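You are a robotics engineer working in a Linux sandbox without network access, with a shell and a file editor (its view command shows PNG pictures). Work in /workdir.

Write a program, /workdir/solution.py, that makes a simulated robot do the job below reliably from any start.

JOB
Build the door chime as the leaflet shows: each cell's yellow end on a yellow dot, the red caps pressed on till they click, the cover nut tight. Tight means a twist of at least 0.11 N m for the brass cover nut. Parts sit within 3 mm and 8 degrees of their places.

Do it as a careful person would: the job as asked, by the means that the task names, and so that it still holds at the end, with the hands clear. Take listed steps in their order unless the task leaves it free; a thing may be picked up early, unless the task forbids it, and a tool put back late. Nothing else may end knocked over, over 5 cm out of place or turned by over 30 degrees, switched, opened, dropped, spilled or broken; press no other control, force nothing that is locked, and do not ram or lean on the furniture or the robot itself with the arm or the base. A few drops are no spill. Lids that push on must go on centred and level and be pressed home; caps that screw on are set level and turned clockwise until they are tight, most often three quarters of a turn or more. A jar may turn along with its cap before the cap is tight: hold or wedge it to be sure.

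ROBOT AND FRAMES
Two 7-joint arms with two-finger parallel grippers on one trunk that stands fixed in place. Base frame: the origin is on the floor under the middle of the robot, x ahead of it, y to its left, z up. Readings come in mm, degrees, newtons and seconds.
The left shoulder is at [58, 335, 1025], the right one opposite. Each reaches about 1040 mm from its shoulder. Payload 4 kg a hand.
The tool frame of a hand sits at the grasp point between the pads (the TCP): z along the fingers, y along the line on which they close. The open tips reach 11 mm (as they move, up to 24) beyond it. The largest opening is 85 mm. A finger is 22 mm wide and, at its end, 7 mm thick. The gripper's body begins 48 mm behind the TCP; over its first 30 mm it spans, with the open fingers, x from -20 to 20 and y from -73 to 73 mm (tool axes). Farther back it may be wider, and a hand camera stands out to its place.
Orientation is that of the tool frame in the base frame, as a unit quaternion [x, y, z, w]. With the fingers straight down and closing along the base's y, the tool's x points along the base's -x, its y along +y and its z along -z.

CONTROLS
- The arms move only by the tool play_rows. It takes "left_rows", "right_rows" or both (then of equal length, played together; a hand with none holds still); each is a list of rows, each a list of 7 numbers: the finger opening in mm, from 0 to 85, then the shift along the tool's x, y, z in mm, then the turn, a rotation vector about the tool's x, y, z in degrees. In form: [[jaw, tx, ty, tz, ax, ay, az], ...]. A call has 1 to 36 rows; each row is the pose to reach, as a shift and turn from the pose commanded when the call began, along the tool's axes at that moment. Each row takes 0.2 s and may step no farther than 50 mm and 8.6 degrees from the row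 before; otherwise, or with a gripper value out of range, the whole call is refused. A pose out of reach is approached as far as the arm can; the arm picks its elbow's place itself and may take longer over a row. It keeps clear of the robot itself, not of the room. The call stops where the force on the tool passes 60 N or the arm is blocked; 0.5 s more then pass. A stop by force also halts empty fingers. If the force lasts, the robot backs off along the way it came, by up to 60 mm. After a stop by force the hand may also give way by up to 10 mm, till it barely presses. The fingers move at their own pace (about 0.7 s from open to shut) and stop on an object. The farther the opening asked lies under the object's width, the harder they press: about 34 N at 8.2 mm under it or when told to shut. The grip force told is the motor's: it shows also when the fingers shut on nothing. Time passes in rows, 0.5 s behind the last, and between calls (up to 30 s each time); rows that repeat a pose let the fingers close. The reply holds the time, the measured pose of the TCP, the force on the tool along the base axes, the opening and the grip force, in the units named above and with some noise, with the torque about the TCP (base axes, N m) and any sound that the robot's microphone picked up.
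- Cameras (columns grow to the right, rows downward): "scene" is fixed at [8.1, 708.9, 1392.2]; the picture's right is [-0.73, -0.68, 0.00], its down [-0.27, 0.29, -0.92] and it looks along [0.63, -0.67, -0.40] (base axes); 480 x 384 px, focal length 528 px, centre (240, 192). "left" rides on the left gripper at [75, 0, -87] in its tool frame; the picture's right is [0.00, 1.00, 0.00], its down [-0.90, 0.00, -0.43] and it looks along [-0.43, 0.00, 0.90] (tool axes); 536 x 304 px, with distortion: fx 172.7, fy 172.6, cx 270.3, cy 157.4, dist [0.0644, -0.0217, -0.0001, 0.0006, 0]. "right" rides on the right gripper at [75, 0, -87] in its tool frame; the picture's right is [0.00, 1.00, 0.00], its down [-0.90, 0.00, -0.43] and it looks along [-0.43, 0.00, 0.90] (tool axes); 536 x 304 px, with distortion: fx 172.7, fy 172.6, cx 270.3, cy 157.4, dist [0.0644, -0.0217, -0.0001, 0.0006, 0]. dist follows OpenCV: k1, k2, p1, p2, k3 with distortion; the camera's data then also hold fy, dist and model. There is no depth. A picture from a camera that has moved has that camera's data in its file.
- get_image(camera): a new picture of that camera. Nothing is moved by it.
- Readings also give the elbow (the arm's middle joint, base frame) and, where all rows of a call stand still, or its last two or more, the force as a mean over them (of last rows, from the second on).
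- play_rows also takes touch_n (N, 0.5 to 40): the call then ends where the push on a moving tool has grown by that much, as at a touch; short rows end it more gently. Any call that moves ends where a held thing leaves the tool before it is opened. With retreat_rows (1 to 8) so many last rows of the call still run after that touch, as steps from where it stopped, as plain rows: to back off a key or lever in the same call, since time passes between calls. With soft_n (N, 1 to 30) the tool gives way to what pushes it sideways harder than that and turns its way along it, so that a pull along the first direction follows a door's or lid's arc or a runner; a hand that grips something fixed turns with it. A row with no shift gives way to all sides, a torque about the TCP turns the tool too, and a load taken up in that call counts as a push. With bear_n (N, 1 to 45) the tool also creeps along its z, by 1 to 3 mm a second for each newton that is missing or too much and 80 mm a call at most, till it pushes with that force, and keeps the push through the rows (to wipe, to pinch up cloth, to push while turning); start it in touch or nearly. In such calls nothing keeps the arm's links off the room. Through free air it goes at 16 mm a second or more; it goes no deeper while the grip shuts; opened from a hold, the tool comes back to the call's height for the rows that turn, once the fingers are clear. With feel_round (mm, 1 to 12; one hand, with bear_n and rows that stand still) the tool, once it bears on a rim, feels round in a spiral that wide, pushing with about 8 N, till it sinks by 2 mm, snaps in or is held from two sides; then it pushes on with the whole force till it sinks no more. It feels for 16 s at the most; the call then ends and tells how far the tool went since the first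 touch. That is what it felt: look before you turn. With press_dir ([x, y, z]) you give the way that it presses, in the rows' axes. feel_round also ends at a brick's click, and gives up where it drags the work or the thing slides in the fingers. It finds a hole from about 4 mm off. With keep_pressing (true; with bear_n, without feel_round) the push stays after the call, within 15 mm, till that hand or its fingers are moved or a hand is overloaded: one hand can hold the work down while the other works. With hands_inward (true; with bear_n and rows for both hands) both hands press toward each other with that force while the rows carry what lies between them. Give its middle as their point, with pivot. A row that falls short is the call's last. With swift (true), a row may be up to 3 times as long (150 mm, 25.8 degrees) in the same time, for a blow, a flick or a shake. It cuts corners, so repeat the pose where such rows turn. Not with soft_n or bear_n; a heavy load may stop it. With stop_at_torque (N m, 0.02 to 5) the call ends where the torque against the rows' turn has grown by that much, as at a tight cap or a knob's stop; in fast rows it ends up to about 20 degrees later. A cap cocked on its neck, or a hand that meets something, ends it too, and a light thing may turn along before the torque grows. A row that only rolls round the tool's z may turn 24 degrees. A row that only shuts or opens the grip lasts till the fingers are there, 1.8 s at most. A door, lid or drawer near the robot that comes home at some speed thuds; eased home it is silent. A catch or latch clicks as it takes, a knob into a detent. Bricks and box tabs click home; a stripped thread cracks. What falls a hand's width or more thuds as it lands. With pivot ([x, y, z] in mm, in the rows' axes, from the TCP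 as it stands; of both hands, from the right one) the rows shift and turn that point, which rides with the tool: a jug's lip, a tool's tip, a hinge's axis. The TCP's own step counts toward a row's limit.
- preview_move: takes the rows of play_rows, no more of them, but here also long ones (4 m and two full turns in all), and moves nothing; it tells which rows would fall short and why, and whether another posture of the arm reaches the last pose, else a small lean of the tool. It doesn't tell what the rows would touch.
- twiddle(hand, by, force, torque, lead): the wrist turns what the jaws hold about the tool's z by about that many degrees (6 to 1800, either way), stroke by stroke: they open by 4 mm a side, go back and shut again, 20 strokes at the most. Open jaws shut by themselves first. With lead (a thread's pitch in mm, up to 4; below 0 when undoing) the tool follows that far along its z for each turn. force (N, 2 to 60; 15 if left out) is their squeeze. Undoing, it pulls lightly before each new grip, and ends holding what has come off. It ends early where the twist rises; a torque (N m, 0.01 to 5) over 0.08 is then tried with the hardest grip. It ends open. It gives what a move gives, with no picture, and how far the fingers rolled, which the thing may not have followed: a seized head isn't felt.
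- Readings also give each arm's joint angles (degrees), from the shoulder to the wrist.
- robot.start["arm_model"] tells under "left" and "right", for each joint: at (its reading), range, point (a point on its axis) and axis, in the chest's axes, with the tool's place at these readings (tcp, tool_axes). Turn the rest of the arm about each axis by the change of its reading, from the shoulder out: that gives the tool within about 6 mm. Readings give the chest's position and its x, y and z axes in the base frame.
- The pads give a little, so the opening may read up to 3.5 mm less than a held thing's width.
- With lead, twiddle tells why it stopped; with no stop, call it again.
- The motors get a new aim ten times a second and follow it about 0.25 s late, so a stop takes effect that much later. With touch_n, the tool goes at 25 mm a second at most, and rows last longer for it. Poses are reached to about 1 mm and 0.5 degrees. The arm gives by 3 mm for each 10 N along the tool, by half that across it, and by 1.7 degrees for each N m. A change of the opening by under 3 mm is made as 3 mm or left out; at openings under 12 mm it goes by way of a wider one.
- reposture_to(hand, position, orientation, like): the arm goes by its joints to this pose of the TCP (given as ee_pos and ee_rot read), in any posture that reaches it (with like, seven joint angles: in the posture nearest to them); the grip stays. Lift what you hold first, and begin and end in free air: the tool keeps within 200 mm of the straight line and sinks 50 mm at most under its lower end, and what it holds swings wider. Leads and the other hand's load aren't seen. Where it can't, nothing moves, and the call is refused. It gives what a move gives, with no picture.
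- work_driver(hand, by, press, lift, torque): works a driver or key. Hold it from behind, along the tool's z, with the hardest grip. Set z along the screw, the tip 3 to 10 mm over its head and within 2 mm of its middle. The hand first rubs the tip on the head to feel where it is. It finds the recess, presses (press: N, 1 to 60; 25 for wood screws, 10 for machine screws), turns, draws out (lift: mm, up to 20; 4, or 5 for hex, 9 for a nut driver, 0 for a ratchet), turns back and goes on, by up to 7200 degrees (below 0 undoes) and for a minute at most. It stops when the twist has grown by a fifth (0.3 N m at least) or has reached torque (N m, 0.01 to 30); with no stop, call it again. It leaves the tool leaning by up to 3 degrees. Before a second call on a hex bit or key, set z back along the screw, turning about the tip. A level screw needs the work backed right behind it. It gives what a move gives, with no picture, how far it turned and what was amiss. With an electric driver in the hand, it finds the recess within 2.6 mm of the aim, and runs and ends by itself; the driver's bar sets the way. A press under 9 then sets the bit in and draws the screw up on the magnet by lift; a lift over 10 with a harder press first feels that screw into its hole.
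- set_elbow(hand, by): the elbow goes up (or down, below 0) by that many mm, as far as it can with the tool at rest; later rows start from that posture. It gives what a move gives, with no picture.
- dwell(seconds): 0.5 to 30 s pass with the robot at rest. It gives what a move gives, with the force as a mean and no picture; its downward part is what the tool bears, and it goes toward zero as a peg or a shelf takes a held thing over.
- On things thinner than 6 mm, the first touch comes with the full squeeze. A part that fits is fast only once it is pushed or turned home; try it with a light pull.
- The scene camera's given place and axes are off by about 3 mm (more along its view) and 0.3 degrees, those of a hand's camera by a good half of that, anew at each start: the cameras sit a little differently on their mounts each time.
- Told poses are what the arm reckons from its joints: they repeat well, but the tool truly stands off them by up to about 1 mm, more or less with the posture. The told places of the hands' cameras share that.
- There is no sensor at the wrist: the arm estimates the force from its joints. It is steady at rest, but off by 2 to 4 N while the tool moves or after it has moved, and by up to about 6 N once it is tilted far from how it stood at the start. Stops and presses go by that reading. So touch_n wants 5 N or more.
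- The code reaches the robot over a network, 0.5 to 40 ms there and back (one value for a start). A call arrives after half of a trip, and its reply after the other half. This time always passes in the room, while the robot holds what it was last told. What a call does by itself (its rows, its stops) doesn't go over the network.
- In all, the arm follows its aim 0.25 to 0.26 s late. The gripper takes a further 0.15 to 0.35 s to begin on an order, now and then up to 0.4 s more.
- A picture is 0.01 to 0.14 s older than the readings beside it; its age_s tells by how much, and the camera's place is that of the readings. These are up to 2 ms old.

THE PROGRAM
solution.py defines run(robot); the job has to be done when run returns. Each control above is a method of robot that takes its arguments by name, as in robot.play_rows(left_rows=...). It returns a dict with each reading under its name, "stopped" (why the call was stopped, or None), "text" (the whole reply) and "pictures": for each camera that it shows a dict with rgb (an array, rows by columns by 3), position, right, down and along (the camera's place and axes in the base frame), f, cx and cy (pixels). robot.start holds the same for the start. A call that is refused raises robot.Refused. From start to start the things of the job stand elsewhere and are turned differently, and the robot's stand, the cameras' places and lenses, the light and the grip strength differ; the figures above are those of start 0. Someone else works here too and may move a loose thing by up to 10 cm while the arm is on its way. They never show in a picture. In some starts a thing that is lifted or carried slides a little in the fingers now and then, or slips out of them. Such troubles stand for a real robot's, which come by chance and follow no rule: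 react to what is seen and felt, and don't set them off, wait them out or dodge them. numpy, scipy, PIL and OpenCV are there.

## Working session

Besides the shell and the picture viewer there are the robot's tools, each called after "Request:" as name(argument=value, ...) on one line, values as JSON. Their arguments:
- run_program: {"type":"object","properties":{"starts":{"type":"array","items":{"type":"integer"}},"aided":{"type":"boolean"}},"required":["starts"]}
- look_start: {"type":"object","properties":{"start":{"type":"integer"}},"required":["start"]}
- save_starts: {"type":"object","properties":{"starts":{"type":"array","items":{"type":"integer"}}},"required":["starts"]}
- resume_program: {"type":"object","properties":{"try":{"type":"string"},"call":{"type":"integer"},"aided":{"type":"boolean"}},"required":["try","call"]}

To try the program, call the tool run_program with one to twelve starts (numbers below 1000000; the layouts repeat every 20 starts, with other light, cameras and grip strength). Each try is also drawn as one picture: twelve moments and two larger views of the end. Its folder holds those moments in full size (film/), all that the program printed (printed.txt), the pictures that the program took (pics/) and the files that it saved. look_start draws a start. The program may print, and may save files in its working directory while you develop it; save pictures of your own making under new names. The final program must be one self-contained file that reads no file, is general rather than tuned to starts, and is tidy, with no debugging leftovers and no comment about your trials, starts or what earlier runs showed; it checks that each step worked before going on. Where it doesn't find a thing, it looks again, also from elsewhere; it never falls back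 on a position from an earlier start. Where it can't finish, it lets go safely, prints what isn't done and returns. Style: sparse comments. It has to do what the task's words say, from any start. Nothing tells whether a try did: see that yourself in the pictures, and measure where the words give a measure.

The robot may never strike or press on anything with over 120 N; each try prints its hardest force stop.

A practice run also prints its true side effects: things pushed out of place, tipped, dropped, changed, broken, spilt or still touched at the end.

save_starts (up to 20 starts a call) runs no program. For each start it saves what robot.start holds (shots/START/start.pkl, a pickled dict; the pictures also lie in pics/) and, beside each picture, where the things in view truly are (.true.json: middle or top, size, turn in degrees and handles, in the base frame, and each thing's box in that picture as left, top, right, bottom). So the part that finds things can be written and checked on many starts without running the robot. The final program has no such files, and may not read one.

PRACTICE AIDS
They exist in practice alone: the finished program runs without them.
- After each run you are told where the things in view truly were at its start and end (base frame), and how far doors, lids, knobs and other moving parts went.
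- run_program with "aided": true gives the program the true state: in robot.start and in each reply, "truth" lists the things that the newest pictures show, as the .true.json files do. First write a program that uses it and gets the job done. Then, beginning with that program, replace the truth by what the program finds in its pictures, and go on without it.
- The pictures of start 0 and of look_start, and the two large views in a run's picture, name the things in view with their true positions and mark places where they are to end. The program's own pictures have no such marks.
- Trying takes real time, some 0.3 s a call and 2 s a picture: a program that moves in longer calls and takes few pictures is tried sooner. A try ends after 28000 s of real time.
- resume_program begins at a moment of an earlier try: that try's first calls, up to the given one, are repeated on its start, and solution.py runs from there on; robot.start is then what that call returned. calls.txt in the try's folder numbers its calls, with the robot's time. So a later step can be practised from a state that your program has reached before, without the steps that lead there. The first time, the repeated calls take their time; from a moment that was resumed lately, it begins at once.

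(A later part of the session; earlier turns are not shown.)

```bash
cd /workdir && cat src/c_hand.py; cat xinj.py xnut.py; cat rc2.sh lg.sh
```

```text
# ---------------------------------------------------------------- the arms

FLIP = np.diag([-1.0, 1.0, -1.0, 1.0])
REACH, WRIST, TIPS = 722.0, 310.0, 24.0


def raised(T, by):
    return pose(z=by) @ T


def envelope(gap):
    """Points on the outside of a hand: fingers, knuckles, body, wrist and camera."""
    g, t = gap / 2, tip_reach(gap)
    parts = [box(l, 2 * w, z, z) for l in (0, 22) for w, z in ((g, -t), (g + 7, -t), (g + 12, 12 - t))]
    parts += [box(30, 2 * g + 64, 42 - t, 42 - t), box(40, g + 104, 50, 75)]
    parts += [cylinder(90, z, z)[::4] for z in range(90, 300, 40)]
    parts += [box(40, w, 70, 115, -78) for w in (0, 124)]
    return np.vstack(parts)


class Slipped(Exception):
    pass


class Hand:
    """One arm. Its poses are the TCP's, with z up the fingers and x away from the camera."""

    def __init__(self, robot, side):
        self.robot, self.side = robot, side
        self.sign = 1 if side == "left" else -1
        self.shoulder = np.array(robot.start["chest position"]) + [58, 335 * self.sign, 0]
        self.clicks = 0
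        self.read(robot.start)
        self.aim, self.jaw = self.at, 85.0
        self.mount, self.wood, self.chime = np.zeros(6), None, None
        self.load = self.grip = self.origin = None

    def read(self, reply):
        tool = np.eye(4)
        tool[:3, :3] = Rotation.from_quat(reply[self.side + "_ee_rot"]).as_matrix()
        tool[:3, 3] = reply[self.side + "_ee_pos"]
        self.at = tool @ FLIP
        self.gap = reply[self.side + "_opening"]
        self.squeeze = reply[self.side + "_grasp_force"]
        self.force = np.array(reply[self.side + "_ft_force"])
        self.elbow = np.array(reply[self.side + "_elbow"])
        self.joints = np.array(reply[self.side + "_joint angles"])
        self.clicks += any(line.startswith("heard") and ("snap" in line or "click" in line)
                           for line in reply["text"].splitlines())

    def holds(self, part):
        return (self.squeeze > 2 or self.gap > self.jaw + 3) and -5.5 < self.gap - part.width < part.spare

    def pinches(self):
        return self.squeeze > 2 and self.gap > 2

    def look(self):
        reply = self.robot.get_image(camera=self.side)
        view = View(reply["pictures"][self.side], self.mount, self.at @ FLIP, self.gap, self.wood)
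        if self.wood is None:
            self.wood = view.wood
        keep(self, reply, view)  #D
        return view

    def slack(self, H):
        return REACH - np.linalg.norm(apply(H, [0, 0, WRIST]) - self.shoulder)

    def bearing(self, H):
        return np.degrees(np.arctan2(H[1, 3] - self.shoulder[1], H[0, 3] - self.shoulder[0]))

    def roll(self, H):
        """How far the last joint stands from its outer stop; it goes from about -10 to 335."""
        return wrap(self.sign * (yaw_of(H) - self.bearing(H)) - 160) + 160

    def strain(self, H):
        """A cost for a pose: out of reach, across the trunk, near the wrist's stops."""
        roll, bearing = self.roll(H), np.radians(self.bearing(H))
        wrist_out = H[:2, 2] @ [np.cos(bearing), np.sin(bearing)]
        steep = max(0, tilt_of(H) - 25) / 30
        return (2 * max(0, -self.slack(raised(H, 25)), self.slack(H) - 400) + max(0, -self.sign * H[1, 3] - 130)
                + 0.5 * max(0, 10 - roll, roll - 320) + 8 * max(0, -5 - roll, roll - 330)
                + steep * max(0, 100 * wrist_out + 25, 60 - roll, roll - 250) + abs(self.coordinates(H)[6]) / 30)

    def facing(self, H, yaw=0.0):
        """An upright pose at H's place, as near to this yaw as the last joint likes."""
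        roll = wrap(self.sign * (yaw - self.bearing(H)) - 80) + 80
        return pose(*H[:3, 3], self.bearing(H) + self.sign * max(roll, 30))

    def leaned(self, H):
        """H, leaning outwards about the fingertips as little as brings it within reach."""
        b = np.radians(self.bearing(H))
        axis = H[:3, :3].T @ [np.sin(b), -np.cos(b), 0]
        for angle in np.arange(0, 25, 0.5):
            leaning = H @ pose(z=-TIPS) @ twist(np.r_[0, 0, 0, axis * angle]) @ pose(z=TIPS)
            if self.slack(leaning) >= 0:
                break
        return leaning

    def coordinates(self, H):
        yaw = self.bearing(H) + self.sign * self.roll(H)
        return np.r_[H[:3, 3], untwist(inv(pose(*H[:3, 3], yaw)) @ H)[3:], yaw]

    def move(self, *goals, jaw=None, step=45.0, rest=0, **options):
        """Goes through the poses and stays for rest rows. Returns why it stopped, or None."""
        self.jaw = self.jaw if jaw is None else float(jaw)
        points = [self.coordinates(self.aim)]
        for goal in goals or [self.aim]:
            a, b = points[-1], self.coordinates(goal)
            far, turn = np.linalg.norm((b - a)[:3]), np.linalg.norm((b - a)[3:6]) + abs(b[6] - a[6])
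            if far > 0.02 or turn > 0.02 or len(points) == 1:
                points += list(np.linspace(a, b, 1 + int(np.ceil(max(far / step, turn / 8, 1))))[1:])
        points += points[-1:] * rest
        while len(points) > 1:
            count = int(np.cumprod([abs(p[6] - points[0][6]) < 170 for p in points[1:37]]).sum())
            way = [pose(*p[:3], p[6]) @ twist(np.r_[0, 0, 0, p[3:6]]) for p in points[1:count + 1]]
            rows = [[self.jaw, *map(float, untwist(FLIP @ inv(self.aim) @ H @ FLIP))] for H in way]
            reply = self.robot.play_rows(**{self.side + "_rows": rows}, **options)
            self.read(reply)
            miss = untwist(inv(way[-1]) @ self.at)
            trace(self, way[-1], reply, options)  #D
            if self.load and not self.holds(self.load):
                self.aim, self.load = self.at, None
                raise Slipped
            if reply["stopped"]:
                self.aim = self.at
                return reply["stopped"]
            if np.linalg.norm(self.force) > 10:
                self.aim = way[-1]
            else:
                self.aim = self.at if np.abs(miss).max() > 2.5 else way[-1] @ twist(miss / 2)
                if np.linalg.norm(miss[:3]) > 15 or np.linalg.norm(miss[3:]) > 8:
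                    return "the arm fell short"
            points = [self.coordinates(self.aim)] + points[count:] * (count + 1 < len(points))
        return None

    def splay(self):
        """How far the elbow stands out of the upright plane through shoulder and wrist."""
        x, y, _ = apply(self.at, [0, 0, WRIST]) - self.shoulder
        return self.sign * (self.elbow - self.shoulder) @ [-y, x, 0] / np.hypot(x, y)

    def raise_elbow(self):
        """Keeps the elbow away from the walls."""
        if self.splay() > 45:
            self.follow(self.robot.set_elbow(hand=self.side, by=60))

    def wound_up(self):
        return self.splay() > 110 or np.abs(self.joints[[0, 2, 4]]).max() > 135

    def unwind(self):
        """Brings the joints back to an upright posture, with the tool where it is."""
        tool = self.at @ FLIP
        like = [-self.sign * self.bearing(self.at), 15, 0, 80, 0, 85, 170 - self.roll(self.at)]
        self.follow(self.robot.reposture_to(hand=self.side, position=tool[:3, 3].tolist(), like=list(map(float, like)),
                                            orientation=Rotation.from_matrix(tool[:3, :3]).as_quat().tolist()))

    def follow(self, reply):
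        self.read(reply)
        self.aim = self.at
        trace(self, self.aim, reply, "FOLLOW")  #D

    def set_jaw(self, jaw):
        self.load = None
        self.move(jaw=jaw, rest=2)

    def rise(self, by, **options):
        return self.move(self.leaned(raised(self.aim, by)), **options)

    def twiddle(self, by, torque):
        """Turns a nut clockwise. Tells whether the twist rose to the torque."""
        reply = self.robot.twiddle(hand=self.side, by=by, force=15, torque=torque, lead=1.0)
        self.follow(reply)
        self.jaw = self.gap
        return "rose to the torque" in (reply["stopped"] or "")

import random
class Proxy:
    """practice only: opens the fingers in mid-carry"""
    def __init__(s, r): s.r = r; s.job = None; s.arm = False; s.rng = random.Random(int(r.start['pictures']['scene']['rgb'].astype(int).sum())); s.over = 0.55
    def __getattr__(s, n): return getattr(s.r, n)
    def play_rows(s, **k):
        key = next(n for n in k if n.endswith('_rows')); h = s.job and s.job.active
        if s.arm and h and h.load and len(k[key]) > 5 and 'touch_n' not in k:
            P = [apply(inv(h.chime) @ h.aim @ FLIP @ twist(r[1:]) @ FLIP, [0, 0, 0]) for r in k[key]]
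            idx = [i for i, p in enumerate(P[:-2]) if i > 0]
            on = [i for i in idx if abs(P[i][0]) < 150 and abs(P[i][1]) < 70]
            i = max(s.rng.choice(on if on and s.rng.random() < s.over else idx) - 2, 0); s.arm = False
            log('INJECT', h.load.name, P[i])
            k[key] = [r if n < i else [h.load.width + 8] + r[1:] for n, r in enumerate(k[key])][:i + 5]
        return s.r.play_rows(**k)
RATE = {'cell': 0.15, 'grommet': 0.25, 'cap': 0.3, 'coil': 0.5, 'clamp': 0.4, 'long bar': 0.3, 'short bar': 0.3, 'cover': 0.4, 'nut': 0.5}
_fetch, _run, _install = Job.fetch, run, Job.install
def fetch(self, part, seat):
    hand = _fetch(self, part, seat)
    if hand is not None:
        self.robot.job = self
        self.robot.arm = self.fresh and self.robot.rng.random() < RATE[part.name]; self.fresh = False
    return hand
def install(self, part, seat):
    self.fresh = True
    _install(self, part, seat)
Job.fetch, Job.install = fetch, install
def run(robot): _run(Proxy(robot))
_steps = Job.steps
Job.steps = lambda self: _steps(self)[-2:]
Job.tighten = lambda self, hand: None
LEFT = [4]
def fetch(self, part, seat):
    hand = _fetch(self, part, seat)
    if hand is not None:
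        self.robot.job = self
        self.robot.arm = part is NUT and LEFT[0] > 0; LEFT[0] -= self.robot.arm
    return hand
Job.fetch = fetch
LOOKALIKES[NUT] = (LONG_BAR, SHORT_BAR, CELL)
#!/bin/bash
# rc2.sh RUN [n] : terse recovery story
grep -E "\] (INJECT|SLIPPED|NOT |not seen|RETRIEVE|NUDGE|located|stock nut|DOWN nut)|passed its limit|blocked|thud" runs/$1/log.txt | sed -E 's/^\[ *[0-9]+ (c[0-9]+)\] /\1 /; s/ +/ /g; s/\[ /[/g; s/ \]/]/g; s/err \[[^]]*\]//; s/([0-9]{2})\.[0-9]+/\1/g; s/located [a-z]+( bar)?/loc/; s/(RETRIEVE) [a-z]+( bar)? ([0-9.]+) ([0-9.]+) [0-9.]+ ([-0-9.]+) [-0-9.]+ [0-9.]+ ([0-9.]+) .*/R \3 w\4 t\5 tip\6/; s/INJECT/\nINJ/; s/.*thud.*/THUD/; s/.*SLIPPED.*//' | grep -v '^$' | head -${2:-60} | cut -c1-100 | tr '\n' '|' | sed 's/|INJ/\nINJ/g'; echo
#!/bin/bash
# lg.sh RUN FROM TO [width]: log lines between calls
awk -v a=$2 -v b=$3 '{ match($0,/c[0-9]+\]/); c=substr($0,RSTART+1,RLENGTH-2)+0; if (c>=a && c<=b) print }' runs/$1/log.txt | sed -E 's/^\[ *[0-9]+ (c[0-9]+)\] /\1 /; s/ +/ /g; s/\[ /[/g; s/ \]/]/g; s/ j [-0-9 ]+spl -?[0-9]+//; s/stopped in row/row/; s/\((left|right) hand\)//; s/.touch_n./tn/' | cut -c1-${4:-190}
```

```bash
cd /workdir && sed -n 450,498p src/d_job.py; ./lg.sh 026_start11 77 125 170
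```

```text
        H = raised(H, 0.5 - apply(H, np.vstack([load, envelope(hand.load.width)]))[:, 2].min())
        spots = [self.bench @ pose(u, v) for u in range(-300, 220, 25) for v in (-95, -75, -55, -35)]
        goals = [T @ pose(yaw=yaw) @ H for T in spots for yaw in range(0, 360, 18)]
        if part in self.homes:
            goals = [self.homes[part] @ pose(yaw=yaw) @ H for yaw in (0, 180)]
        points = np.array([apply(H, load) for H in goals])
        room = [distances(points, T, size).min(1) for T, size in self.obstacles() + self.racks]
        room = np.min(room + [np.maximum(apply(inv(self.bench), points)[..., 1].min(1) - EDGE, 0) / 2], axis=0)
        costs = 900 / (room + 3) + self.crowding(goals, hand.load.opening, None) + [hand.strain(H) for H in goals]
        log("release", costs.min(), room[costs.argmin()], untwist(inv(self.bench) @ goals[costs.argmin()])[:3], hand.roll(goals[costs.argmin()]), tilt_of(goals[costs.argmin()]))  #D
        return goals[costs.argmin()]

    def retrieve(self, hand, part, T, tried):
        """Picks up a part however it lies, in a way not tried yet, and lays it down, turned towards upright."""
        options = []
        for shape, P, tip, cost in self.ways_to_hold(part, T):
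            length, _, height = shape.size
            highest = height - 2 if shape.width != part.size[0] or part is not COIL else height / 2 - 6
            if part is CELL and length > 20 or not part.period and tilt_of(T) > 45:
                highest = height / 2 + 2.5
            for tips in np.arange(shape.tips, highest, 1.5):
                G = replace(shape, tips=tips).grip(0, 15 * (tip[0, 2] > 0))
                H = P @ G
                repeats = sum(np.exp(-(apart(H, old) / 6) ** 2 - (wrap(yaw_of(H) - yaw_of(old), 180) / 25) ** 2)
                              for old in tried)
                options.append((cost + 3 * (tips - shape.tips) + 150 * repeats + hand.strain(H)
                                + self.crowding([H], shape.opening - 2, None)[0],
                                replace(shape, tips=tips), P, G, tip, highest - tips + 0.5))
        cost, shape, P, G, tip, short = min(options, key=lambda option: option[0])
        log("RETRIEVE", part.name, cost, shape.width, shape.spare, shape.tips, shape.grip_x, short, tilt_of(tip), untwist(inv(self.chime) @ P))  #D
        if cost > 150 and tried:
            tried.clear()
            return self.nudge(hand, part, T)
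        tried.append(P @ G)
        self.travel(hand, raised(P @ G, shape.size[2] - shape.tips + 22), above=15, jaw=shape.opening - 2)
        self.grasp(hand, shape, P, G, short)
        self.lay(hand, self.set_down(hand, part, tip))
        tried.clear()

    def nudge(self, hand, part, T):
        """Draws a part that cannot be gripped towards more room, with the fingertips on its top."""
        radius = min(part.size[1:]) / 2
        middle = apply(T, [0, 0, part.size[2] / 2])
        starts = [pose(*middle + [0, 0, radius + TIPS], yaw) @ pose(x, y)
                  for yaw in range(0, 360, 30) for x in (-7, 0, 7) for y in (-4, 0, 4)]
        options = []
        for angle in np.radians(np.arange(0, 360, 15)):
            way = np.outer([0, 5, 10, 15, 20], [np.cos(angle), np.sin(angle), 0])
            room = np.min([distances(middle + way, *box) for box in self.obstacles() if box[0][2, 3] + box[1][2] > middle[2]], axis=0)
c77 r at [293.26 85.68 40.6] yaw -15 tilt 0.3 err [0.06 0.29 0.91] F [0.4 -0.9 -1.6] gap 22.7 23.3 
c77 INJECT nut [205.28 43.58 99.82]
c78 r at [87.63 42.98 100.2] yaw -5 tilt 0.4 err [87.63 2.98 0.2] F [-0.2 -0.5 -0.2] gap 30.1 0.1 
c78 SLIPPED nut
c79 r at [85.19 27.67 105.5] yaw -10 tilt 0.1 err [0.22 -0.55 0.] F [0.1 0.6 1.6] gap 84.8 0.1 
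c80 view 23 right stray nut
c81 r at [73.32 45.02 105.5] yaw -101 tilt 0.4 err [0.45 -0.62 0.] F [-0.1 -0.6 -0.7] gap 84.8 0.0 
c82 view 24 right stray nut
c83 r at [90.07 57.79 105.] yaw 170 tilt 0.2 err [-0.22 0.05 -0.5] F [-0.49 -1.6 0.5] gap 84.8 0.1 
c84 view 25 right stray nut
c85 r at [102.44 40.64 105.9] yaw 80 tilt 0.3 err [0.05 0.32 0.4] F [-1. 0.1 0.9] gap 84.8 0.1 
c86 view 26 right stray nut
c86 chime [-0.57 0.25 -0.08] 0.96 1265 [0.03 0.04 0.02] -0.1
c86 located nut 0.74 0.79 112 [514.3 -277.95 911.56] 1.32
c87 r at [207.27 36.39 105.6] yaw 67 tilt 0.3 err [0.07 -0.22 0.1] F [-0.7 0.3 1.4] gap 84.8 0.1 
c88 view 27 right stray nut
c89 r at [199.46 56.25 104.8] yaw 157 tilt 0.2 err [0.37 0.03 -0.7] F [-0.29 -1.2 1.3] gap 84.8 0.1 
c90 view 28 right stray nut
c91 r at [179.21 48.34 106.] yaw -113 tilt 0.3 err [-0.29 0.22 0.5] F [-0.9 -0.6 0.5] gap 84.8 0.1 
c92 view 29 right stray nut
c93 r at [187.41 28.19 105.5] yaw -23 tilt 0.0 err [-0.18 -0.33 0.] F [0.1 -0.9 1.5] gap 84.8 0.0 
c94 view 30 right stray nut
c94 located nut 0.66 0.78 111 [514.86 -277.81 911.54] 0.8
c94 resting 0.14 0.8 -0.05 0.59 True 0.0
c94 plan nut right 0.51 [193.07 43.59 0.] [0. 0. 27.86 0. 0. -15.]
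c95 r at [193.33 43.32 59.9] yaw -15 tilt 0.0 err [0.26 -0.27 0.04] F [0.6 -0.9 0.6] gap 32.3 0.1 
c96 view 31 right hover nut
c96 seen [-0.48 0.08 -0. -0. 0. -0.] [0.7547169811320755]
c97 r at [192.94 42.42 41.3] yaw -15 tilt 0.1 err [-0.06 -0.69 -0.56] F [-1. 0.59 0.8] gap 32.3 0.1 
c98 r at [192.33 43.11 39.3] yaw -15 tilt 0.1 err [-0.66 0.01 11.44] F [0.4 -0.3 1.4] gap 32.3 0.1 {tn: 7} row 2 : TOUCH
c99 r at [192.43 43.21 39.4] yaw -15 tilt 0.0 err [0.1 0.1 0.1] F [0.4 -0.3 0.9] gap 32.3 0.0 
c100 r at [192.94 43.02 73.2] yaw -15 tilt 0.1 err [0.55 -0.15 -0.15] F [-0.29 -1.6 -1.6] gap 32.3 0.1 
c100 SLIPPED nut
c101 r at [187.71 29.79 105.6] yaw -23 tilt 0.2 err [0.52 0.63 0.1] F [0.91 -1.3 1.4] gap 85.1 0.0 
c102 view 32 right stray nut
c103 r at [179.11 48.34 105.1] yaw -113 tilt 0.4 err [0.03 -0.42 -0.4] F [-0.1 -0.7 1.5] gap 85.1 0.0 
c104 view 33 right stray nut
c105 r at [199.06 56.95 105.1] yaw 157 tilt 0.2 err [0.38 0.08 -0.4] F [0.41 -1.8 1.8] gap 85.1 0.1 
c106 view 34 right stray nut
c107 r at [206.96 37.59 105.3] yaw 67 tilt 0.4 err [0.17 0.32 -0.2] F [-0.99 -2.61 0.6] gap 85.1 0.1 
c108 view 35 right stray nut
c108 located nut 0.66 0.8 113 [514.72 -277.79 911.35] 0.86
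c108 resting -0.05 0.86 -0.09 0.56 True 0.0
c108 plan nut right 0.51 [193.22 43.35 -0.] [0. 0. 27.86 0. 0. -15.]
c109 r at [199.05 40.75 99.8] yaw -126 tilt 0.1 err [0.36 -0.23 0.04] F [2.1 -0.29 0.9] gap 32.3 0.1 
c110 r at [193.23 43.12 60.3] yaw -15 tilt 0.3 err [0.01 -0.23 0.44] F [-0.49 -1.3 2.2] gap 32.3 0.1 
c111 view 36 right hover nut
c111 seen [-0.14 0.09 -0. 0. 0. 0.] [0.7547169811320755]
c112 r at [193.03 43.62 41.4] yaw -15 tilt 0.2 err [-0.1 0.4 -0.46] F [1. -0.39 1.4] gap 32.3 0.0 
c113 r at [192.83 43.32 39.4] yaw -15 tilt 0.2 err [-0.3 0.1 11.54] F [0.8 -0.8 1.] gap 32.3 0.0 {tn: 7} row 2 : TOUCH
c114 r at [192.93 43.52 39.5] yaw -15 tilt 0.2 err [0.1 0.2 0.1] F [1. -0.59 0.7] gap 32.3 0.1 
c115 r at [192.63 43.22 72.8] yaw -15 tilt 0.3 err [-0.25 -0.2 -0.65] F [-0.9 -0.1 -0.8] gap 32.3 0.0 
c115 SLIPPED nut
c116 r at [187.31 29.09 105.5] yaw -23 tilt 0.4 err [0.41 -0.27 0.] F [0.3 0.2 1.8] gap 85.1 0.1 
c117 view 37 right stray nut
c118 r at [178.6 49.24 105.] yaw -113 tilt 0.1 err [-0.17 0.29 -0.5] F [0.51 -1. 0.6] gap 85.1 0.0 
c119 view 38 right stray nut
c120 r at [198.26 56.95 105.3] yaw 157 tilt 0.3 err [-0.11 -0.13 -0.2] F [0.51 -2.1 1.6] gap 85.1 0.0 
c121 view 39 right stray nut
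c122 r at [206.16 37.69 105.4] yaw 68 tilt 0.3 err [-0.33 0.21 -0.1] F [-0.89 -1.4 1.4] gap 85.1 0.1 
c123 view 40 right stray nut
c123 located nut 0.65 0.8 113 [514.87 -277.92 911.38] 0.5
c123 resting -0.02 0.5 0.05 0.57 True 0.0
c123 plan nut right 0.51 [192.93 43.39 0.] [0. 0. 27.86 0. 0. -15.]
c124 r at [198.85 40.75 99.8] yaw -126 tilt 0.2 err [0.56 -0.32 0.02] F [0.9 -0.7 0.3] gap 32.0 0.1 
c125 r at [193.13 43.52 59.9] yaw -15 tilt 0.0 err [0.2 0.12 0.04] F [-0.29 -2. 3.2] gap 32.0 0.0 
```

```bash
cd /workdir && ./lg.sh 026_start7 175 200 170; echo; ./lg.sh 026_start10 152 176 170
```

```text
c175 view 55 left stray nut
c175 located nut 0.55 0.86 151 [477.99 328.23 912.03] 0.36
c175 resting 0.13 0.36 0.01 0.94 True 0.0
c175 plan nut left 0.51 [-310.3 -46.06 0.] [0. 0. 27.86 0. 0. 15.]
c176 l at [-320.42 -52.51 99.8] yaw 134 tilt 0.2 err [-0.66 -0.03 -0.09] F [-2.3 -0.19 -0.5] gap 32.0 0.0 
c177 l at [-309.79 -45.46 59.7] yaw 15 tilt 0.2 err [-0.21 0.14 -0.16] F [-1.5 0.61 -0.6] gap 32.0 0.1 
c178 view 56 left hover nut
c178 seen [0.28 0.7 -0. 0. 0. 0.] [0.9423076923076923]
c179 l at [-310.19 -45.76 42.1] yaw 15 tilt 0.2 err [0.09 -0.45 0.24] F [-1.3 -0.39 -0.6] gap 32.0 0.1 
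c180 l at [-310.19 -44.96 27.3] yaw 15 tilt 0.3 err [0.09 0.35 -0.56] F [-1. 0.4 -0.3] gap 32.0 0.1 {tn: 7} 
c181 l at [-310.19 -44.86 27.5] yaw 15 tilt 0.3 err [0.05 0.28 -0.08] F [-1.2 0.71 -0.3] gap 22.9 29.4 
c182 l at [-309.89 -45.36 40.1] yaw 15 tilt 0.3 err [0.32 -0.36 0.56] F [-1.2 0.41 -1.] gap 22.9 29.2 
c183 l at [-310.09 -45.46 39.9] yaw 15 tilt 0.3 err [0. 0. 0.] F [-1.7 0.01 -1.2] gap 22.9 29.1 FOLLOW 
c184 l at [-249.71 -93.04 210.] yaw 20 tilt 0.3 err [-0.12 0.7 0.1] F [-0.2 0.3 -1.2] gap 22.9 29.2 {tn: 20} 
c184 INJECT nut [-249.65 -93.39 209.95]
c185 l at [-149.56 -39.4 165.4] yaw 12 tilt 0.1 err [-149.56 -79.4 65.4] F [-2.51 -1.09 0.6] gap 30.1 0.0 heard: thud, thud, thud, thud
c185 SLIPPED nut
c186 l at [-149.66 -39.7 166.] yaw 12 tilt 0.2 err [0. 0. 0.] F [-2.1 -0.19 -1.5] gap 30.1 0.0 FOLLOW 
c187 l at [-148.03 -54.11 105.6] yaw 9 tilt 0.2 err [-0.66 0.13 0.1] F [-2. -0.59 -0.8] gap 85.1 0.0 
c188 view 57 left stray nut
c189 l at [-147.93 -54.01 105.9] yaw 9 tilt 0.1 err [0. 0. 0.] F [-2.5 0.71 -0.4] gap 85.1 0.0 FOLLOW 
c190 l at [-134.85 -37.37 105.1] yaw 98 tilt 0.4 err [-0.13 -0.16 -0.4] F [-1.3 0.51 -0.5] gap 85.1 0.1 
c191 view 58 left stray nut
c192 l at [-134.75 -37.17 105.2] yaw 98 tilt 0.5 err [0. 0. 0.] F [-1.3 -0.49 -0.7] gap 85.1 0.0 FOLLOW 
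c193 l at [-151.29 -24.69 105.5] yaw -171 tilt 0.3 err [0.46 -0.13 0.] F [-1.3 -0.69 0.1] gap 85.1 0.0 
c194 view 59 left stray nut
c195 l at [-151.19 -24.59 105.7] yaw -171 tilt 0.3 err [0. 0. 0.] F [-2.29 2.21 -0.8] gap 85.1 0.2 FOLLOW 
c196 l at [-164.77 -42.03 105.2] yaw -81 tilt 0.3 err [-0.37 -0.44 -0.3] F [-1.31 -1.09 -1.] gap 85.1 0.1 
c197 view 60 left stray nut
c198 l at [-164.67 -41.93 105.4] yaw -81 tilt 0.3 err [0. 0. 0.] F [-1.5 0.01 -1.] gap 85.1 0.1 FOLLOW 
c199 l at [-219.43 -75.18 186.6] yaw 114 tilt 0.5 err [-0.71 -0.28 -0.06] F [-0.7 -0.2 -0.3] gap 85.1 0.1 {tn: 20} 
c200 l at [-249.91 -93.54 209.9] yaw 20 tilt 0.3 err [-0.32 0.2 0.] F [-0.6 -0.2 -2.2] gap 85.1 0.1 {tn: 20} 

c152 r at [-135.53 -60.43 105.6] yaw 90 tilt 0.1 err [-0.19 -0.06 0.1] F [-0.9 0.4 -0.3] gap 85.1 0.1 hardest press of base, trunk or arm so far: 66 N
c153 view 41 right stray nut
c154 r at [-150.07 -45.38 105.2] yaw 180 tilt 0.1 err [0.21 -0.06 -0.3] F [1.2 0.6 1.4] gap 85.1 0.1 hardest press of base, trunk or arm so far: 66 N
c155 view 42 right stray nut
c156 r at [-165.13 -60.62 105.6] yaw -90 tilt 0.2 err [0.21 -0.36 0.1] F [-0.8 -0.3 -0.2] gap 85.1 0.1 hardest press of base, trunk or arm so far: 66 N
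c157 view 43 right stray nut
c158 r at [-165.13 -60.72 105.7] yaw -90 tilt 0.2 err [0. 0. 0.] F [0.9 -0.6 0.1] gap 85.1 0.0 FOLLOW hardest press of base, trunk or arm so far: 66 N
c159 r at [-150.38 -74.77 105.1] yaw -0 tilt 0.2 err [0.01 0.54 -0.4] F [1.2 0.6 -0.2] gap 85.1 0.0 hardest press of base, trunk or arm so far: 66 N
c160 view 44 right stray nut
c160 located nut 0.52 0.88 156 [449.1 151.6 910.66] 179.37
c160 resting -0.85 179.37 -0.12 0.43 True 0.0
c160 RETRIEVE nut 18.5 22 3.0 4.0 -5.5 6.0 73.0 [-188.08 -72.53 -0.85 0. 0. 134.77]
c161 r at [-150.49 -74.97 105.1] yaw -0 tilt 0.0 err [0. 0. 0.] F [0.5 -0.5 0.2] gap 85.1 0.0 FOLLOW hardest press of base, trunk or arm so far: 66 N
c162 r at [-179.61 -80.76 60.9] yaw 45 tilt 14.9 err [0.25 0.05 -0.15] F [0.3 -0.3 -0.1] gap 30.5 0.0 hardest press of base, trunk or arm so far: 66 N
c163 r at [-179.91 -80.86 43.8] yaw 45 tilt 14.9 err [-0.05 -0.05 0.75] F [-0. -0.7 -0.6] gap 30.5 0.2 hardest press of base, trunk or arm so far: 66 N
c164 r at [-180.41 -80.86 29.1] yaw 45 tilt 14.9 err [-0.55 -0.04 0.05] F [-0.49 2.1 0.2] gap 30.5 0.0 {tn: 7} hardest press of base, trunk or arm so far: 66 N
c165 r at [-180.01 -80.66 29.1] yaw 45 tilt 15.1 err [0.13 0.18 0.03] F [1.31 1.79 0.4] gap 22.7 30.2 hardest press of base, trunk or arm so far: 66 N
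c166 r at [-179.61 -81.06 41.3] yaw 45 tilt 14.9 err [0.46 -0.31 0.21] F [-0.7 1.1 -1.3] gap 22.7 29.8 hardest press of base, trunk or arm so far: 66 N
c166 release 32.02 30.05 [-160.14 -75.46 30.73] 193.58 57.93
c166 PUT BACK
c167 r at [-166.2 -77.31 121.3] yaw -82 tilt 34.4 err [-3.65 -0.92 -0.46] F [0.7 0.6 0.1] gap 13.2 0.1 hardest press of base, trunk or arm so far: 66 N | row 26 : the hel
c168 r at [-166.09 -75.31 105.6] yaw 0 tilt 0.3 err [0.16 -0. 0.1] F [-0.1 0.8 0.7] gap 85.1 0.0 heard: thud | hardest press of base, trunk or arm so far: 66 N
c169 view 45 right stray nut
c170 r at [-181.73 -60.15 105.3] yaw -90 tilt 0.1 err [-0.54 0.1 -0.2] F [0.09 -1.4 0.] gap 85.1 0.1 hardest press of base, trunk or arm so far: 66 N
c171 view 46 right stray nut
c172 r at [-166.47 -45.11 105.4] yaw -180 tilt 0.3 err [-0.34 0.2 -0.1] F [0.6 0.5 1.3] gap 85.1 0.0 hardest press of base, trunk or arm so far: 66 N
c173 view 47 right stray nut
c174 r at [-150.73 -60.57 106.1] yaw 90 tilt 0.2 err [0.46 -0.2 0.6] F [-0.4 -1.1 1.4] gap 85.1 0.1 hardest press of base, trunk or arm so far: 66 N
c175 view 48 right stray nut
c176 r at [-57.03 -35.74 120.6] yaw -103 tilt 0.2 err [0.69 -0.04 -0.15] F [-0. -1.1 0.4] gap 85.1 0.1 hardest press of base, trunk or arm so far: 66 N
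```

```bash
cd /workdir && ./lg.sh 026_start10 92 146 200 | grep -v "view \|FOLLOW $" | cut -c1-220; cat t43.py | head -30
```

```text
c92 located nut 0.82 0.88 155 [586.99 -368.52 911.19] 179.17
c92 resting -0.32 179.17 -0.14 0.53 True 0.0
c92 RETRIEVE nut 1.18 22 3.0 4.0 -2.75 6.0 73.0 [332.59 63.31 -0.32 0. 0. 74.78]
c93 r at [330.43 54.53 61.8] yaw -15 tilt 14.9 err [0.19 -0.17 0.22] F [0.4 -0.1 0.1] gap 30.5 0.0 
c94 r at [330.43 54.93 43.3] yaw -15 tilt 14.9 err [0.19 0.23 -0.28] F [0.4 -0.7 0.8] gap 30.5 0.0 
c95 r at [330.43 54.43 28.9] yaw -15 tilt 14.8 err [0.19 -0.27 -0.68] F [0.9 0.2 1.4] gap 30.5 0.1 {tn: 7} 
c96 r at [330.53 54.33 29.] yaw -15 tilt 14.8 err [0.19 -0.23 -0.24] F [0.9 0.3 1.3] gap 22.1 34.7 
c97 r at [329.73 54.84 41.3] yaw -15 tilt 14.8 err [-0.7 0.39 0.18] F [0.29 -1.3 -2.2] gap 22.1 35.1 
c97 release 32.02 30.05 [-160.1 -75.5 28.4] 193.58 58.17
c97 PUT BACK
c98 r at [-160.98 -74.73 47.4] yaw -144 tilt 58.1 err [-0.86 1.08 -1.] F [-1.9 -0.99 -0.9] gap 22.1 35.1 
c99 r at [-160.78 -74.63 29.7] yaw -144 tilt 58.6 err [-0.66 1.18 6.3] F [-1.6 -0.99 1.2] gap 22.1 36.0 {tn: 7} row 9 : TOUCH
c100 r at [-160.89 -74.93 29.7] yaw -144 tilt 58.6 err [-0.1 -0.3 0.] F [-2.3 -1.19 0.9] gap 33.9 0.1 
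c101 r at [-160.38 -74.04 63.6] yaw -144 tilt 58.6 err [0.45 0.75 -0.1] F [-1.41 -1.29 -0.9] gap 33.9 0.1 
c103 r at [-145.43 -60.59 105.6] yaw 90 tilt 0.3 err [-0.05 -0.22 0.1] F [-1.2 -1. 1.] gap 85.1 0.1 
c106 r at [-160.27 -44.44 105.3] yaw 180 tilt 0.4 err [0.05 0.88 -0.2] F [-0.91 -1.5 0.9] gap 85.1 0.1 
c109 r at [-170.73 -59.79 109.1] yaw -107 tilt 0.3 err [4.65 0.46 3.6] F [-0.4 1. 0.1] gap 85.1 0.1 
c110 r at [-170.53 -60.9 119.6] yaw -107 tilt 0.8 err [4.85 -0.64 14.1] F [-0.2 0.9 -0.2] gap 85.1 0.1 {tn: 15} 
c111 r at [-169.64 -62.1 127.6] yaw -107 tilt 0.7 err [-401.16 31.18 -82.8] F [-0.8 0.9 0.] gap 85.1 0.2 {tn: 20} 
c112 r at [-168.44 -64.4 138.8] yaw -107 tilt 1.2 err [6.93 -4.15 33.3] F [-0.3 1.2 0.4] gap 85.1 0.1 {tn: 15} 
c114 r at [-168.54 -64.2 137.4] yaw -107 tilt 1.2 err [-0.04 11.11 31.9] F [-0.2 0.4 1.] gap 85.1 0.0 
c115 r at [-167.55 -65.91 144.] yaw -107 tilt 1.5 err [0.95 9.4 38.5] F [1. -0.3 0.3] gap 85.1 0.1 {tn: 15} 
c116 r at [175.75 -92.96 204.7] yaw -142 tilt 0.1 err [-55.78 0.32 -5.7] F [0.4 -0.3 0.] gap 85.1 0.0 {tn: 20} the right upper arm leant on something, up to 67 N | hardest press of base, trunk or arm 
c117 r at [175.54 -93.46 204.6] yaw -142 tilt 0.5 err [0. 0. 0.] F [-0.6 0.7 0.1] gap 85.1 0.0 FOLLOW hardest press of base, trunk or arm so far: 66 N
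c118 r at [-168.29 -75.5 104.9] yaw 0 tilt 0.5 err [0.21 -0.2 -0.6] F [1.2 -0.2 1.6] gap 85.1 0.1 {tn: 15} hardest press of base, trunk or arm so far: 66 N
c120 r at [-168.29 -75.5 105.2] yaw 0 tilt 0.5 err [0. 0. 0.] F [0.4 0.3 1.] gap 85.1 0.1 FOLLOW hardest press of base, trunk or arm so far: 66 N
c121 r at [-183.33 -60.14 105.9] yaw -90 tilt 0.2 err [0.12 0.1 0.4] F [0.9 -0.8 -0.1] gap 85.1 0.0 hardest press of base, trunk or arm so far: 66 N
c123 r at [-168.37 -45.1 106.2] yaw -180 tilt 0.0 err [0.02 0.2 0.7] F [-0.4 0.2 0.3] gap 85.1 0.1 hardest press of base, trunk or arm so far: 66 N
c125 r at [-153.43 -60.96 105.6] yaw 90 tilt 0.3 err [0.01 -0.6 0.1] F [-0.2 0.4 1.5] gap 85.1 0.0 hardest press of base, trunk or arm so far: 66 N
c126 located nut 0.41 0.53 50 [460.86 135.77 915.18] 72.34
c126 resting 3.67 72.34 0.66 0.25 True 0.0
c126 RETRIEVE nut 47.33 22 3.0 4.0 0.0 10.0 0.0 [-172.2 -60.83 -0.33 0. 0. 129.69]
c127 r at [-163.63 -60.82 111.1] yaw -103 tilt 0.0 err [-0.09 -0.07 0.1] F [1.8 0.89 0.7] gap 30.0 0.0 hardest press of base, trunk or arm so far: 66 N
c128 r at [-172.13 -60.39 66.9] yaw 40 tilt 0.3 err [0.08 0.44 -0.64] F [-0.7 0.4 1.1] gap 30.0 0.0 hardest press of base, trunk or arm so far: 66 N
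c129 r at [-172.23 -60.99 49.6] yaw 40 tilt 0.2 err [-0.03 -0.16 0.06] F [0.4 0.4 -0.1] gap 30.0 0.1 hardest press of base, trunk or arm so far: 66 N
c130 r at [-172.63 -60.29 27.] yaw 40 tilt 0.2 err [-0.42 0.54 -0.54] F [1.2 0.5 2.2] gap 30.0 0.2 {tn: 7} hardest press of base, trunk or arm so far: 66 N
c131 r at [-172.53 -60.29 27.1] yaw 40 tilt 0.3 err [-0.11 0.27 -0.17] F [0. 0.1 1.9] gap 22.7 30.6 hardest press of base, trunk or arm so far: 66 N
c132 r at [-172.43 -60.59 39.2] yaw 40 tilt 0.3 err [0.04 -0.16 0.02] F [-1.6 0.31 -0.7] gap 22.7 30.5 hardest press of base, trunk or arm so far: 66 N
c132 release 32.01 28.01 [-149.38 -55. 27.92] 137.44 0.14
c132 PUT BACK
c133 r at [-172.53 -60.79 39.2] yaw 40 tilt 0.1 err [0. 0. 0.] F [-0.7 -0.7 -0.3] gap 22.7 30.1 FOLLOW hardest press of base, trunk or arm so far: 66 N
c134 r at [-149.21 -54.78 47.9] yaw -89 tilt 0.2 err [0.19 0.54 -0.03] F [0.51 1.5 -1.2] gap 22.7 30.2 hardest press of base, trunk or arm so far: 66 N
c135 r at [-149.81 -55.68 27.3] yaw -90 tilt 0.1 err [-0.42 -0.36 4.37] F [2.1 -1.21 1.6] gap 22.7 30.4 {tn: 7} hardest press of base, trunk or arm so far: 66 N | row 9 : TOUCH
c136 r at [-149.91 -55.68 27.3] yaw -90 tilt 0.3 err [-0.1 0. 0.] F [1.9 -1.21 0.9] gap 34.7 0.1 hardest press of base, trunk or arm so far: 66 N
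c137 r at [-148.51 -55.68 68.9] yaw -90 tilt 0.3 err [1.35 -0.01 -0.4] F [0.3 0.8 0.2] gap 34.7 0.1 hardest press of base, trunk or arm so far: 66 N
c138 r at [-148.87 -70.68 105.4] yaw 0 tilt 0.2 err [-0.3 0. -0.1] F [-0.2 0.6 1.1] gap 85.1 0.0 hardest press of base, trunk or arm so far: 66 N
c140 r at [-163.51 -55.32 105.5] yaw -90 tilt 0.3 err [0. 0.3 -0.] F [0.6 0.5 0.9] gap 85.1 0.1 hardest press of base, trunk or arm so far: 66 N
c142 r at [-148.05 -40.38 105.5] yaw -180 tilt 0.2 err [0.4 0.3 -0.] F [-0.7 -0.8 0.4] gap 85.1 0.1 hardest press of base, trunk or arm so far: 66 N
c144 r at [-133.31 -55.74 105.1] yaw 90 tilt 0.3 err [0.2 -0. -0.4] F [1.4 0.59 -0.1] gap 85.1 0.0 hardest press of base, trunk or arm so far: 66 N
c145 located nut 0.33 0.59 55 [465.62 113.15 915.15] 71.39
c145 resting 3.65 71.39 -1.4 0.37 True 0.0
c145 RETRIEVE nut 15.97 22 3.0 4.0 0.0 10.0 73.0 [-149.56 -56.16 -0.35 0. 0. 173.62]
c146 r at [-143.71 -57. 70.2] yaw 84 tilt 15.1 err [-0.29 -0.16 0.65] F [-1.9 0.51 0.5] gap 30.5 0.1 hardest press of base, trunk or arm so far: 66 N
# crops of the four views of inspections: t43.py SC W H RUN/iNNN x y z ...
from t6 import *
from t9 import crop
sc,w,h=map(int,sys.argv[1:4]); ims=[]; a=sys.argv[4:]
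for k in range(0,len(a),4):
    run,n=a[k].split('/'); n=int(n); P=np.array(list(map(float,a[k+1:k+4])))
    for i in range(4): ims.append(crop(load(run,n+i),[],P,sc=sc,w=w,h=h))
cv2.imwrite('mine/o.png',tile(ims,4))
```

```bash
cd /workdir && awk '{ match($0,/c[0-9]+\]/); c=substr($0,RSTART+1,RLENGTH-2)+0; if (c>=97 && c<=120) print }' runs/026_start10/log.txt | grep " at " | sed -E 's/ +/ /g; s/err \[[^]]*\]//; s/F \[[^]]*\]//' | cut -c1-260; python3 t43.py 4 240 200 026_start11/27 514.8 -277.8 912
```

```text
[ 172 c97] r at [329.73 54.84 41.3 ] yaw -15 tilt 14.8   gap 22.1 35.1 j -3 24 -1 97 5 44 164 spl 5 
[ 184 c98] r at [-160.98 -74.73 47.4 ] yaw -144 tilt 58.1   gap 22.1 35.1 j 29 37 -44 123 -50 -52 45 spl 134 
[ 187 c99] r at [-160.78 -74.63 29.7 ] yaw -144 tilt 58.6   gap 22.1 36.0 j 29 40 -44 124 -47 -56 42 spl 144 {'touch_n': 7} stopped in row 9 (right hand): TOUCH
[ 189 c100] r at [-160.89 -74.93 29.7 ] yaw -144 tilt 58.6   gap 33.9 0.1 j 29 40 -44 124 -47 -56 42 spl 144 
[ 190 c101] r at [-160.38 -74.04 63.6 ] yaw -144 tilt 58.6   gap 33.9 0.1 j 28 35 -44 122 -52 -50 47 spl 130 
[ 191 c102] r at [-160.18 -74.14 63.6 ] yaw -143 tilt 58.5   gap 33.9 0.0 j 50 27 -13 123 -44 -36 30 spl 39 FOLLOW 
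[ 195 c103] r at [-145.43 -60.59 105.6 ] yaw 90 tilt 0.3   gap 85.1 0.1 j 34 46 -36 50 -156 -90 30 spl 76 
[ 197 c105] r at [-145.53 -60.89 105.2 ] yaw 90 tilt 0.4   gap 85.1 0.1 j 42 43 -14 51 -171 -87 38 spl 32 FOLLOW 
[ 199 c106] r at [-160.27 -44.44 105.3 ] yaw 180 tilt 0.4   gap 85.1 0.1 j 33 52 -47 42 -144 -96 117 spl 87 
[ 201 c108] r at [-160.57 -44.93 106. ] yaw 180 tilt 0.3   gap 85.1 0.1 j 44 46 -11 43 -172 -91 129 spl 25 FOLLOW 
[ 203 c109] r at [-170.73 -59.79 109.1 ] yaw -107 tilt 0.3   gap 85.1 0.1 j 31 70 -110 43 -90 -117 175 spl 132 
[ 204 c110] r at [-170.53 -60.9 119.6 ] yaw -107 tilt 0.8   gap 85.1 0.1 j 32 69 -110 43 -90 -118 175 spl 131 {'touch_n': 15} 
[ 204 c111] r at [-169.64 -62.1 127.6 ] yaw -107 tilt 0.7   gap 85.1 0.2 j 32 68 -110 42 -90 -118 176 spl 128 {'touch_n': 20} 
[ 205 c112] r at [-168.44 -64.4 138.8 ] yaw -107 tilt 1.2   gap 85.1 0.1 j 32 67 -107 41 -93 -118 175 spl 129 {'touch_n': 15} 
[ 205 c113] r at [-168.44 -64.4 138.7 ] yaw -107 tilt 1.2   gap 85.1 0.1 j 32 67 -107 41 -93 -118 175 spl 129 FOLLOW 
[ 206 c114] r at [-168.54 -64.2 137.4 ] yaw -107 tilt 1.2   gap 85.1 0.0 j 32 67 -107 42 -93 -117 175 spl 130 
[ 207 c115] r at [-167.55 -65.91 144. ] yaw -107 tilt 1.5   gap 85.1 0.1 j 32 66 -108 41 -93 -118 175 spl 129 {'touch_n': 15} 
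[ 217 c116] r at [175.75 -92.96 204.7 ] yaw -142 tilt 0.1   gap 85.1 0.0 j -29 47 -108 82 -132 -108 150 spl 229 {'touch_n': 20} the right upper arm leant on something, up to 67 N | hardest press of base, trunk or arm so far: 66 N | stopped in row 11 (right han
[ 226 c117] r at [175.54 -93.46 204.6 ] yaw -142 tilt 0.5   gap 85.1 0.0 j 13 10 -6 84 1 86 20 spl 8 FOLLOW hardest press of base, trunk or arm so far: 66 N
[ 237 c118] r at [-168.29 -75.5 104.9 ] yaw 0 tilt 0.5   gap 85.1 0.1 j 38 47 -32 48 22 90 119 spl 66 {'touch_n': 15} hardest press of base, trunk or arm so far: 66 N
[ 238 c120] r at [-168.29 -75.5 105.2 ] yaw 0 tilt 0.5   gap 85.1 0.1 j 41 46 -24 48 16 89 122 spl 52 FOLLOW hardest press of base, trunk or arm so far: 66 N
```

View /workdir/mine/o.png

```text
read_image /workdir/mine/o.png failed: ret.returncode=1, ret.stderr=b'convert: the picture is 7680x384 pixels; each side may be at most 4096\n'
```

```bash
cd /workdir && python3 t43.py 6 30 24 026_start11/27 514.8 -277.8 912; python3 -c "
from PIL import Image; print(Image.open('mine/o.png').size)"; awk '{ match($0,/c[0-9]+\]/); c=substr($0,RSTART+1,RLENGTH-2)+0; if (c>=160 && c<=184) print }' runs/026_start7/log.txt | grep " at " | sed -E 's/ +/ /g; s/err \[[^]]*\]//; s/F \[[^]]*\]//' | cut -c1-130 | sed -n '1,6p;16,22p'
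```

```text
(1440, 288)
[ 281 c160] l at [-321.94 -55.11 44.6 ] yaw 126 tilt 58.2   gap 22.9 30.2 j 89 -81 80 127 54 37 27 spl 307 
[ 284 c161] l at [-321.43 -53.91 25.8 ] yaw 126 tilt 58.2   gap 22.9 29.9 j 89 -83 84 128 57 36 28 spl 308 {'touch_n': 7} stopped 
[ 285 c162] l at [-321.43 -53.91 25.8 ] yaw 126 tilt 58.2   gap 34.4 0.2 j 89 -83 84 128 57 36 28 spl 308 
[ 285 c163] l at [-321.13 -54.21 67.7 ] yaw 127 tilt 58.0   gap 34.4 0.0 j 89 -79 77 126 51 39 27 spl 306 
[ 286 c164] l at [-321.33 -54.41 67.6 ] yaw 126 tilt 58.2   gap 34.4 0.1 j 87 -71 85 126 37 31 41 spl 301 FOLLOW 
[ 289 c165] l at [-313.79 -67.34 105.9 ] yaw 31 tilt 0.1   gap 84.8 0.0 j 129 -55 74 98 53 98 94 spl 256 
[ 311 c180] l at [-310.19 -44.96 27.3 ] yaw 15 tilt 0.3   gap 32.0 0.1 j 132 -64 79 103 62 94 106 spl 268 {'touch_n': 7} 
[ 313 c181] l at [-310.19 -44.86 27.5 ] yaw 15 tilt 0.3   gap 22.9 29.4 j 132 -64 79 103 62 94 106 spl 268 
[ 314 c182] l at [-309.89 -45.36 40.1 ] yaw 15 tilt 0.3   gap 22.9 29.2 j 132 -63 78 102 61 95 107 spl 266 
[ 315 c183] l at [-310.09 -45.46 39.9 ] yaw 15 tilt 0.3   gap 22.9 29.1 j 130 -53 88 102 54 84 114 spl 245 FOLLOW 
[ 325 c184] l at [-249.71 -93.04 210. ] yaw 20 tilt 0.3   gap 22.9 29.2 j 132 -37 78 86 37 100 110 spl 200 {'touch_n': 20} 
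```

View /workdir/mine/o.png

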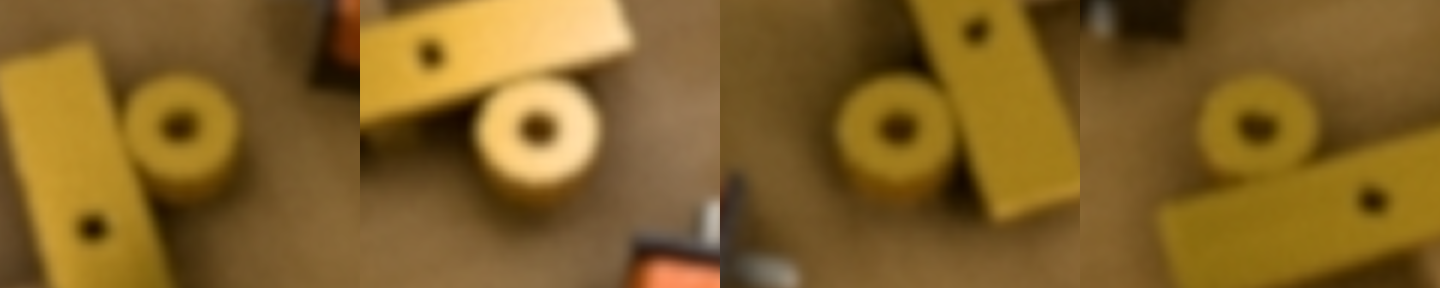

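```bash
cd /workdir && grep -hE " at .*tilt 5[0-9].*touch_n" runs/02[456]_start*/log.txt | sed -E 's/^\[[^]]*\] //; s/ +/ /g; s/err \[[^]]*\]//; s/F \[[^]]*\]//; s/\{.*//; s/gap [0-9. ]+//' | cut -c1-110; grep -l "leant\|struck" runs/02[0-6]_start*/log.txt; sed -n 1,200p src/b_parts.py | grep -n "def grip" -A16
```

```text
 l at [-193.75 -60.86 28.5 ] yaw 108 tilt 58.6   j -26 36 -19 119 -74 49 146 spl 62 
 l at [-315.81 -68.61 22.5 ] yaw 126 tilt 58.2   j -30 32 0 127 -82 59 155 spl 3 
 r at [-225.18 -98.03 20.6 ] yaw 180 tilt 58.4   j 97 38 10 111 69 58 -142 spl -25 
 r at [-149.04 -121.08 27.3 ] yaw 179 tilt 58.3   j 101 36 21 116 70 50 -142 spl -58 
 r at [-224.02 -85.36 56.1 ] yaw -72 tilt 58.6   j 30 37 3 102 -76 62 133 spl -5 
 r at [-223.22 -85.35 55.4 ] yaw -72 tilt 57.9   j 30 37 3 102 -75 62 132 spl -5 
 r at [-223.02 -85.25 55. ] yaw -72 tilt 58.2   j 30 37 3 102 -76 62 132 spl -4 
 r at [-222.93 -83.05 38.1 ] yaw -72 tilt 56.4   j 46 40 26 102 -83 73 135 spl -76 
 r at [-216.36 -99.18 27.4 ] yaw -162 tilt 57.8   j 92 34 7 119 90 49 -146 spl -13 
 r at [126.53 -93.85 23.8 ] yaw -90 tilt 57.8   j 25 40 46 121 -78 91 158 spl -141 
 r at [122.27 -94.16 27.1 ] yaw -90 tilt 58.2   j 13 35 24 121 -76 76 155 spl -68 
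 r at [-140.46 -83.26 22.2 ] yaw -162 tilt 58.2   j 91 32 21 131 113 40 -164 spl -53 
 r at [-160.78 -74.63 29.7 ] yaw -144 tilt 58.6   j 29 40 -44 124 -47 -56 42 spl 144 
 l at [-173.03 -53.71 23.7 ] yaw 90 tilt 58.0   j 22 37 36 123 -79 83 157 spl -107 
 r at [102.33 -94.09 35.3 ] yaw -89 tilt 57.8   j -2 32 1 121 -72 63 149 spl 2 
 r at [102.53 -94.69 34.1 ] yaw -90 tilt 57.9   j -2 32 1 120 -71 64 149 spl 2 
 l at [-321.43 -53.91 25.8 ] yaw 126 tilt 58.2   j 89 -83 84 128 57 36 28 spl 308 
runs/026_start1/log.txt
runs/026_start10/log.txt
37:    def grip(self, yaw, pitch):
38-        """A hand's pose, in the part's frame, as it holds the part."""
39-        tips = pose(self.grip_x, 0, self.tips + 11 * abs(np.sin(np.radians(pitch))), yaw)
40-        return tips @ pitched(-pitch) @ pose(z=tip_reach(self.width))
41-
42-
43-def holes(diameter, x, z, tint):
44-    return [(cylinder(diameter, z, z, side * x), tint) for side in (-1, 1)]
45-
46-
47-def tone_bar(name, length, x):
48-    return Part(name, (length, 20, 4), [(box(length, 20, 4, 4), "brass")] + holes(6.5, x, 4, "not brass"),
49-                ("brass", length, 20, 0, 4, 4), period=180, rest=12, tips=-1.5, width=20,
50-                play=(2, 0.5, 1, 1, 2, 1))
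51-
52-
53-PLATE = Part("base", (230, 125, 8), [(rounded(230, 125, 0, PLATE_TOP, 1.5), "white")],
```

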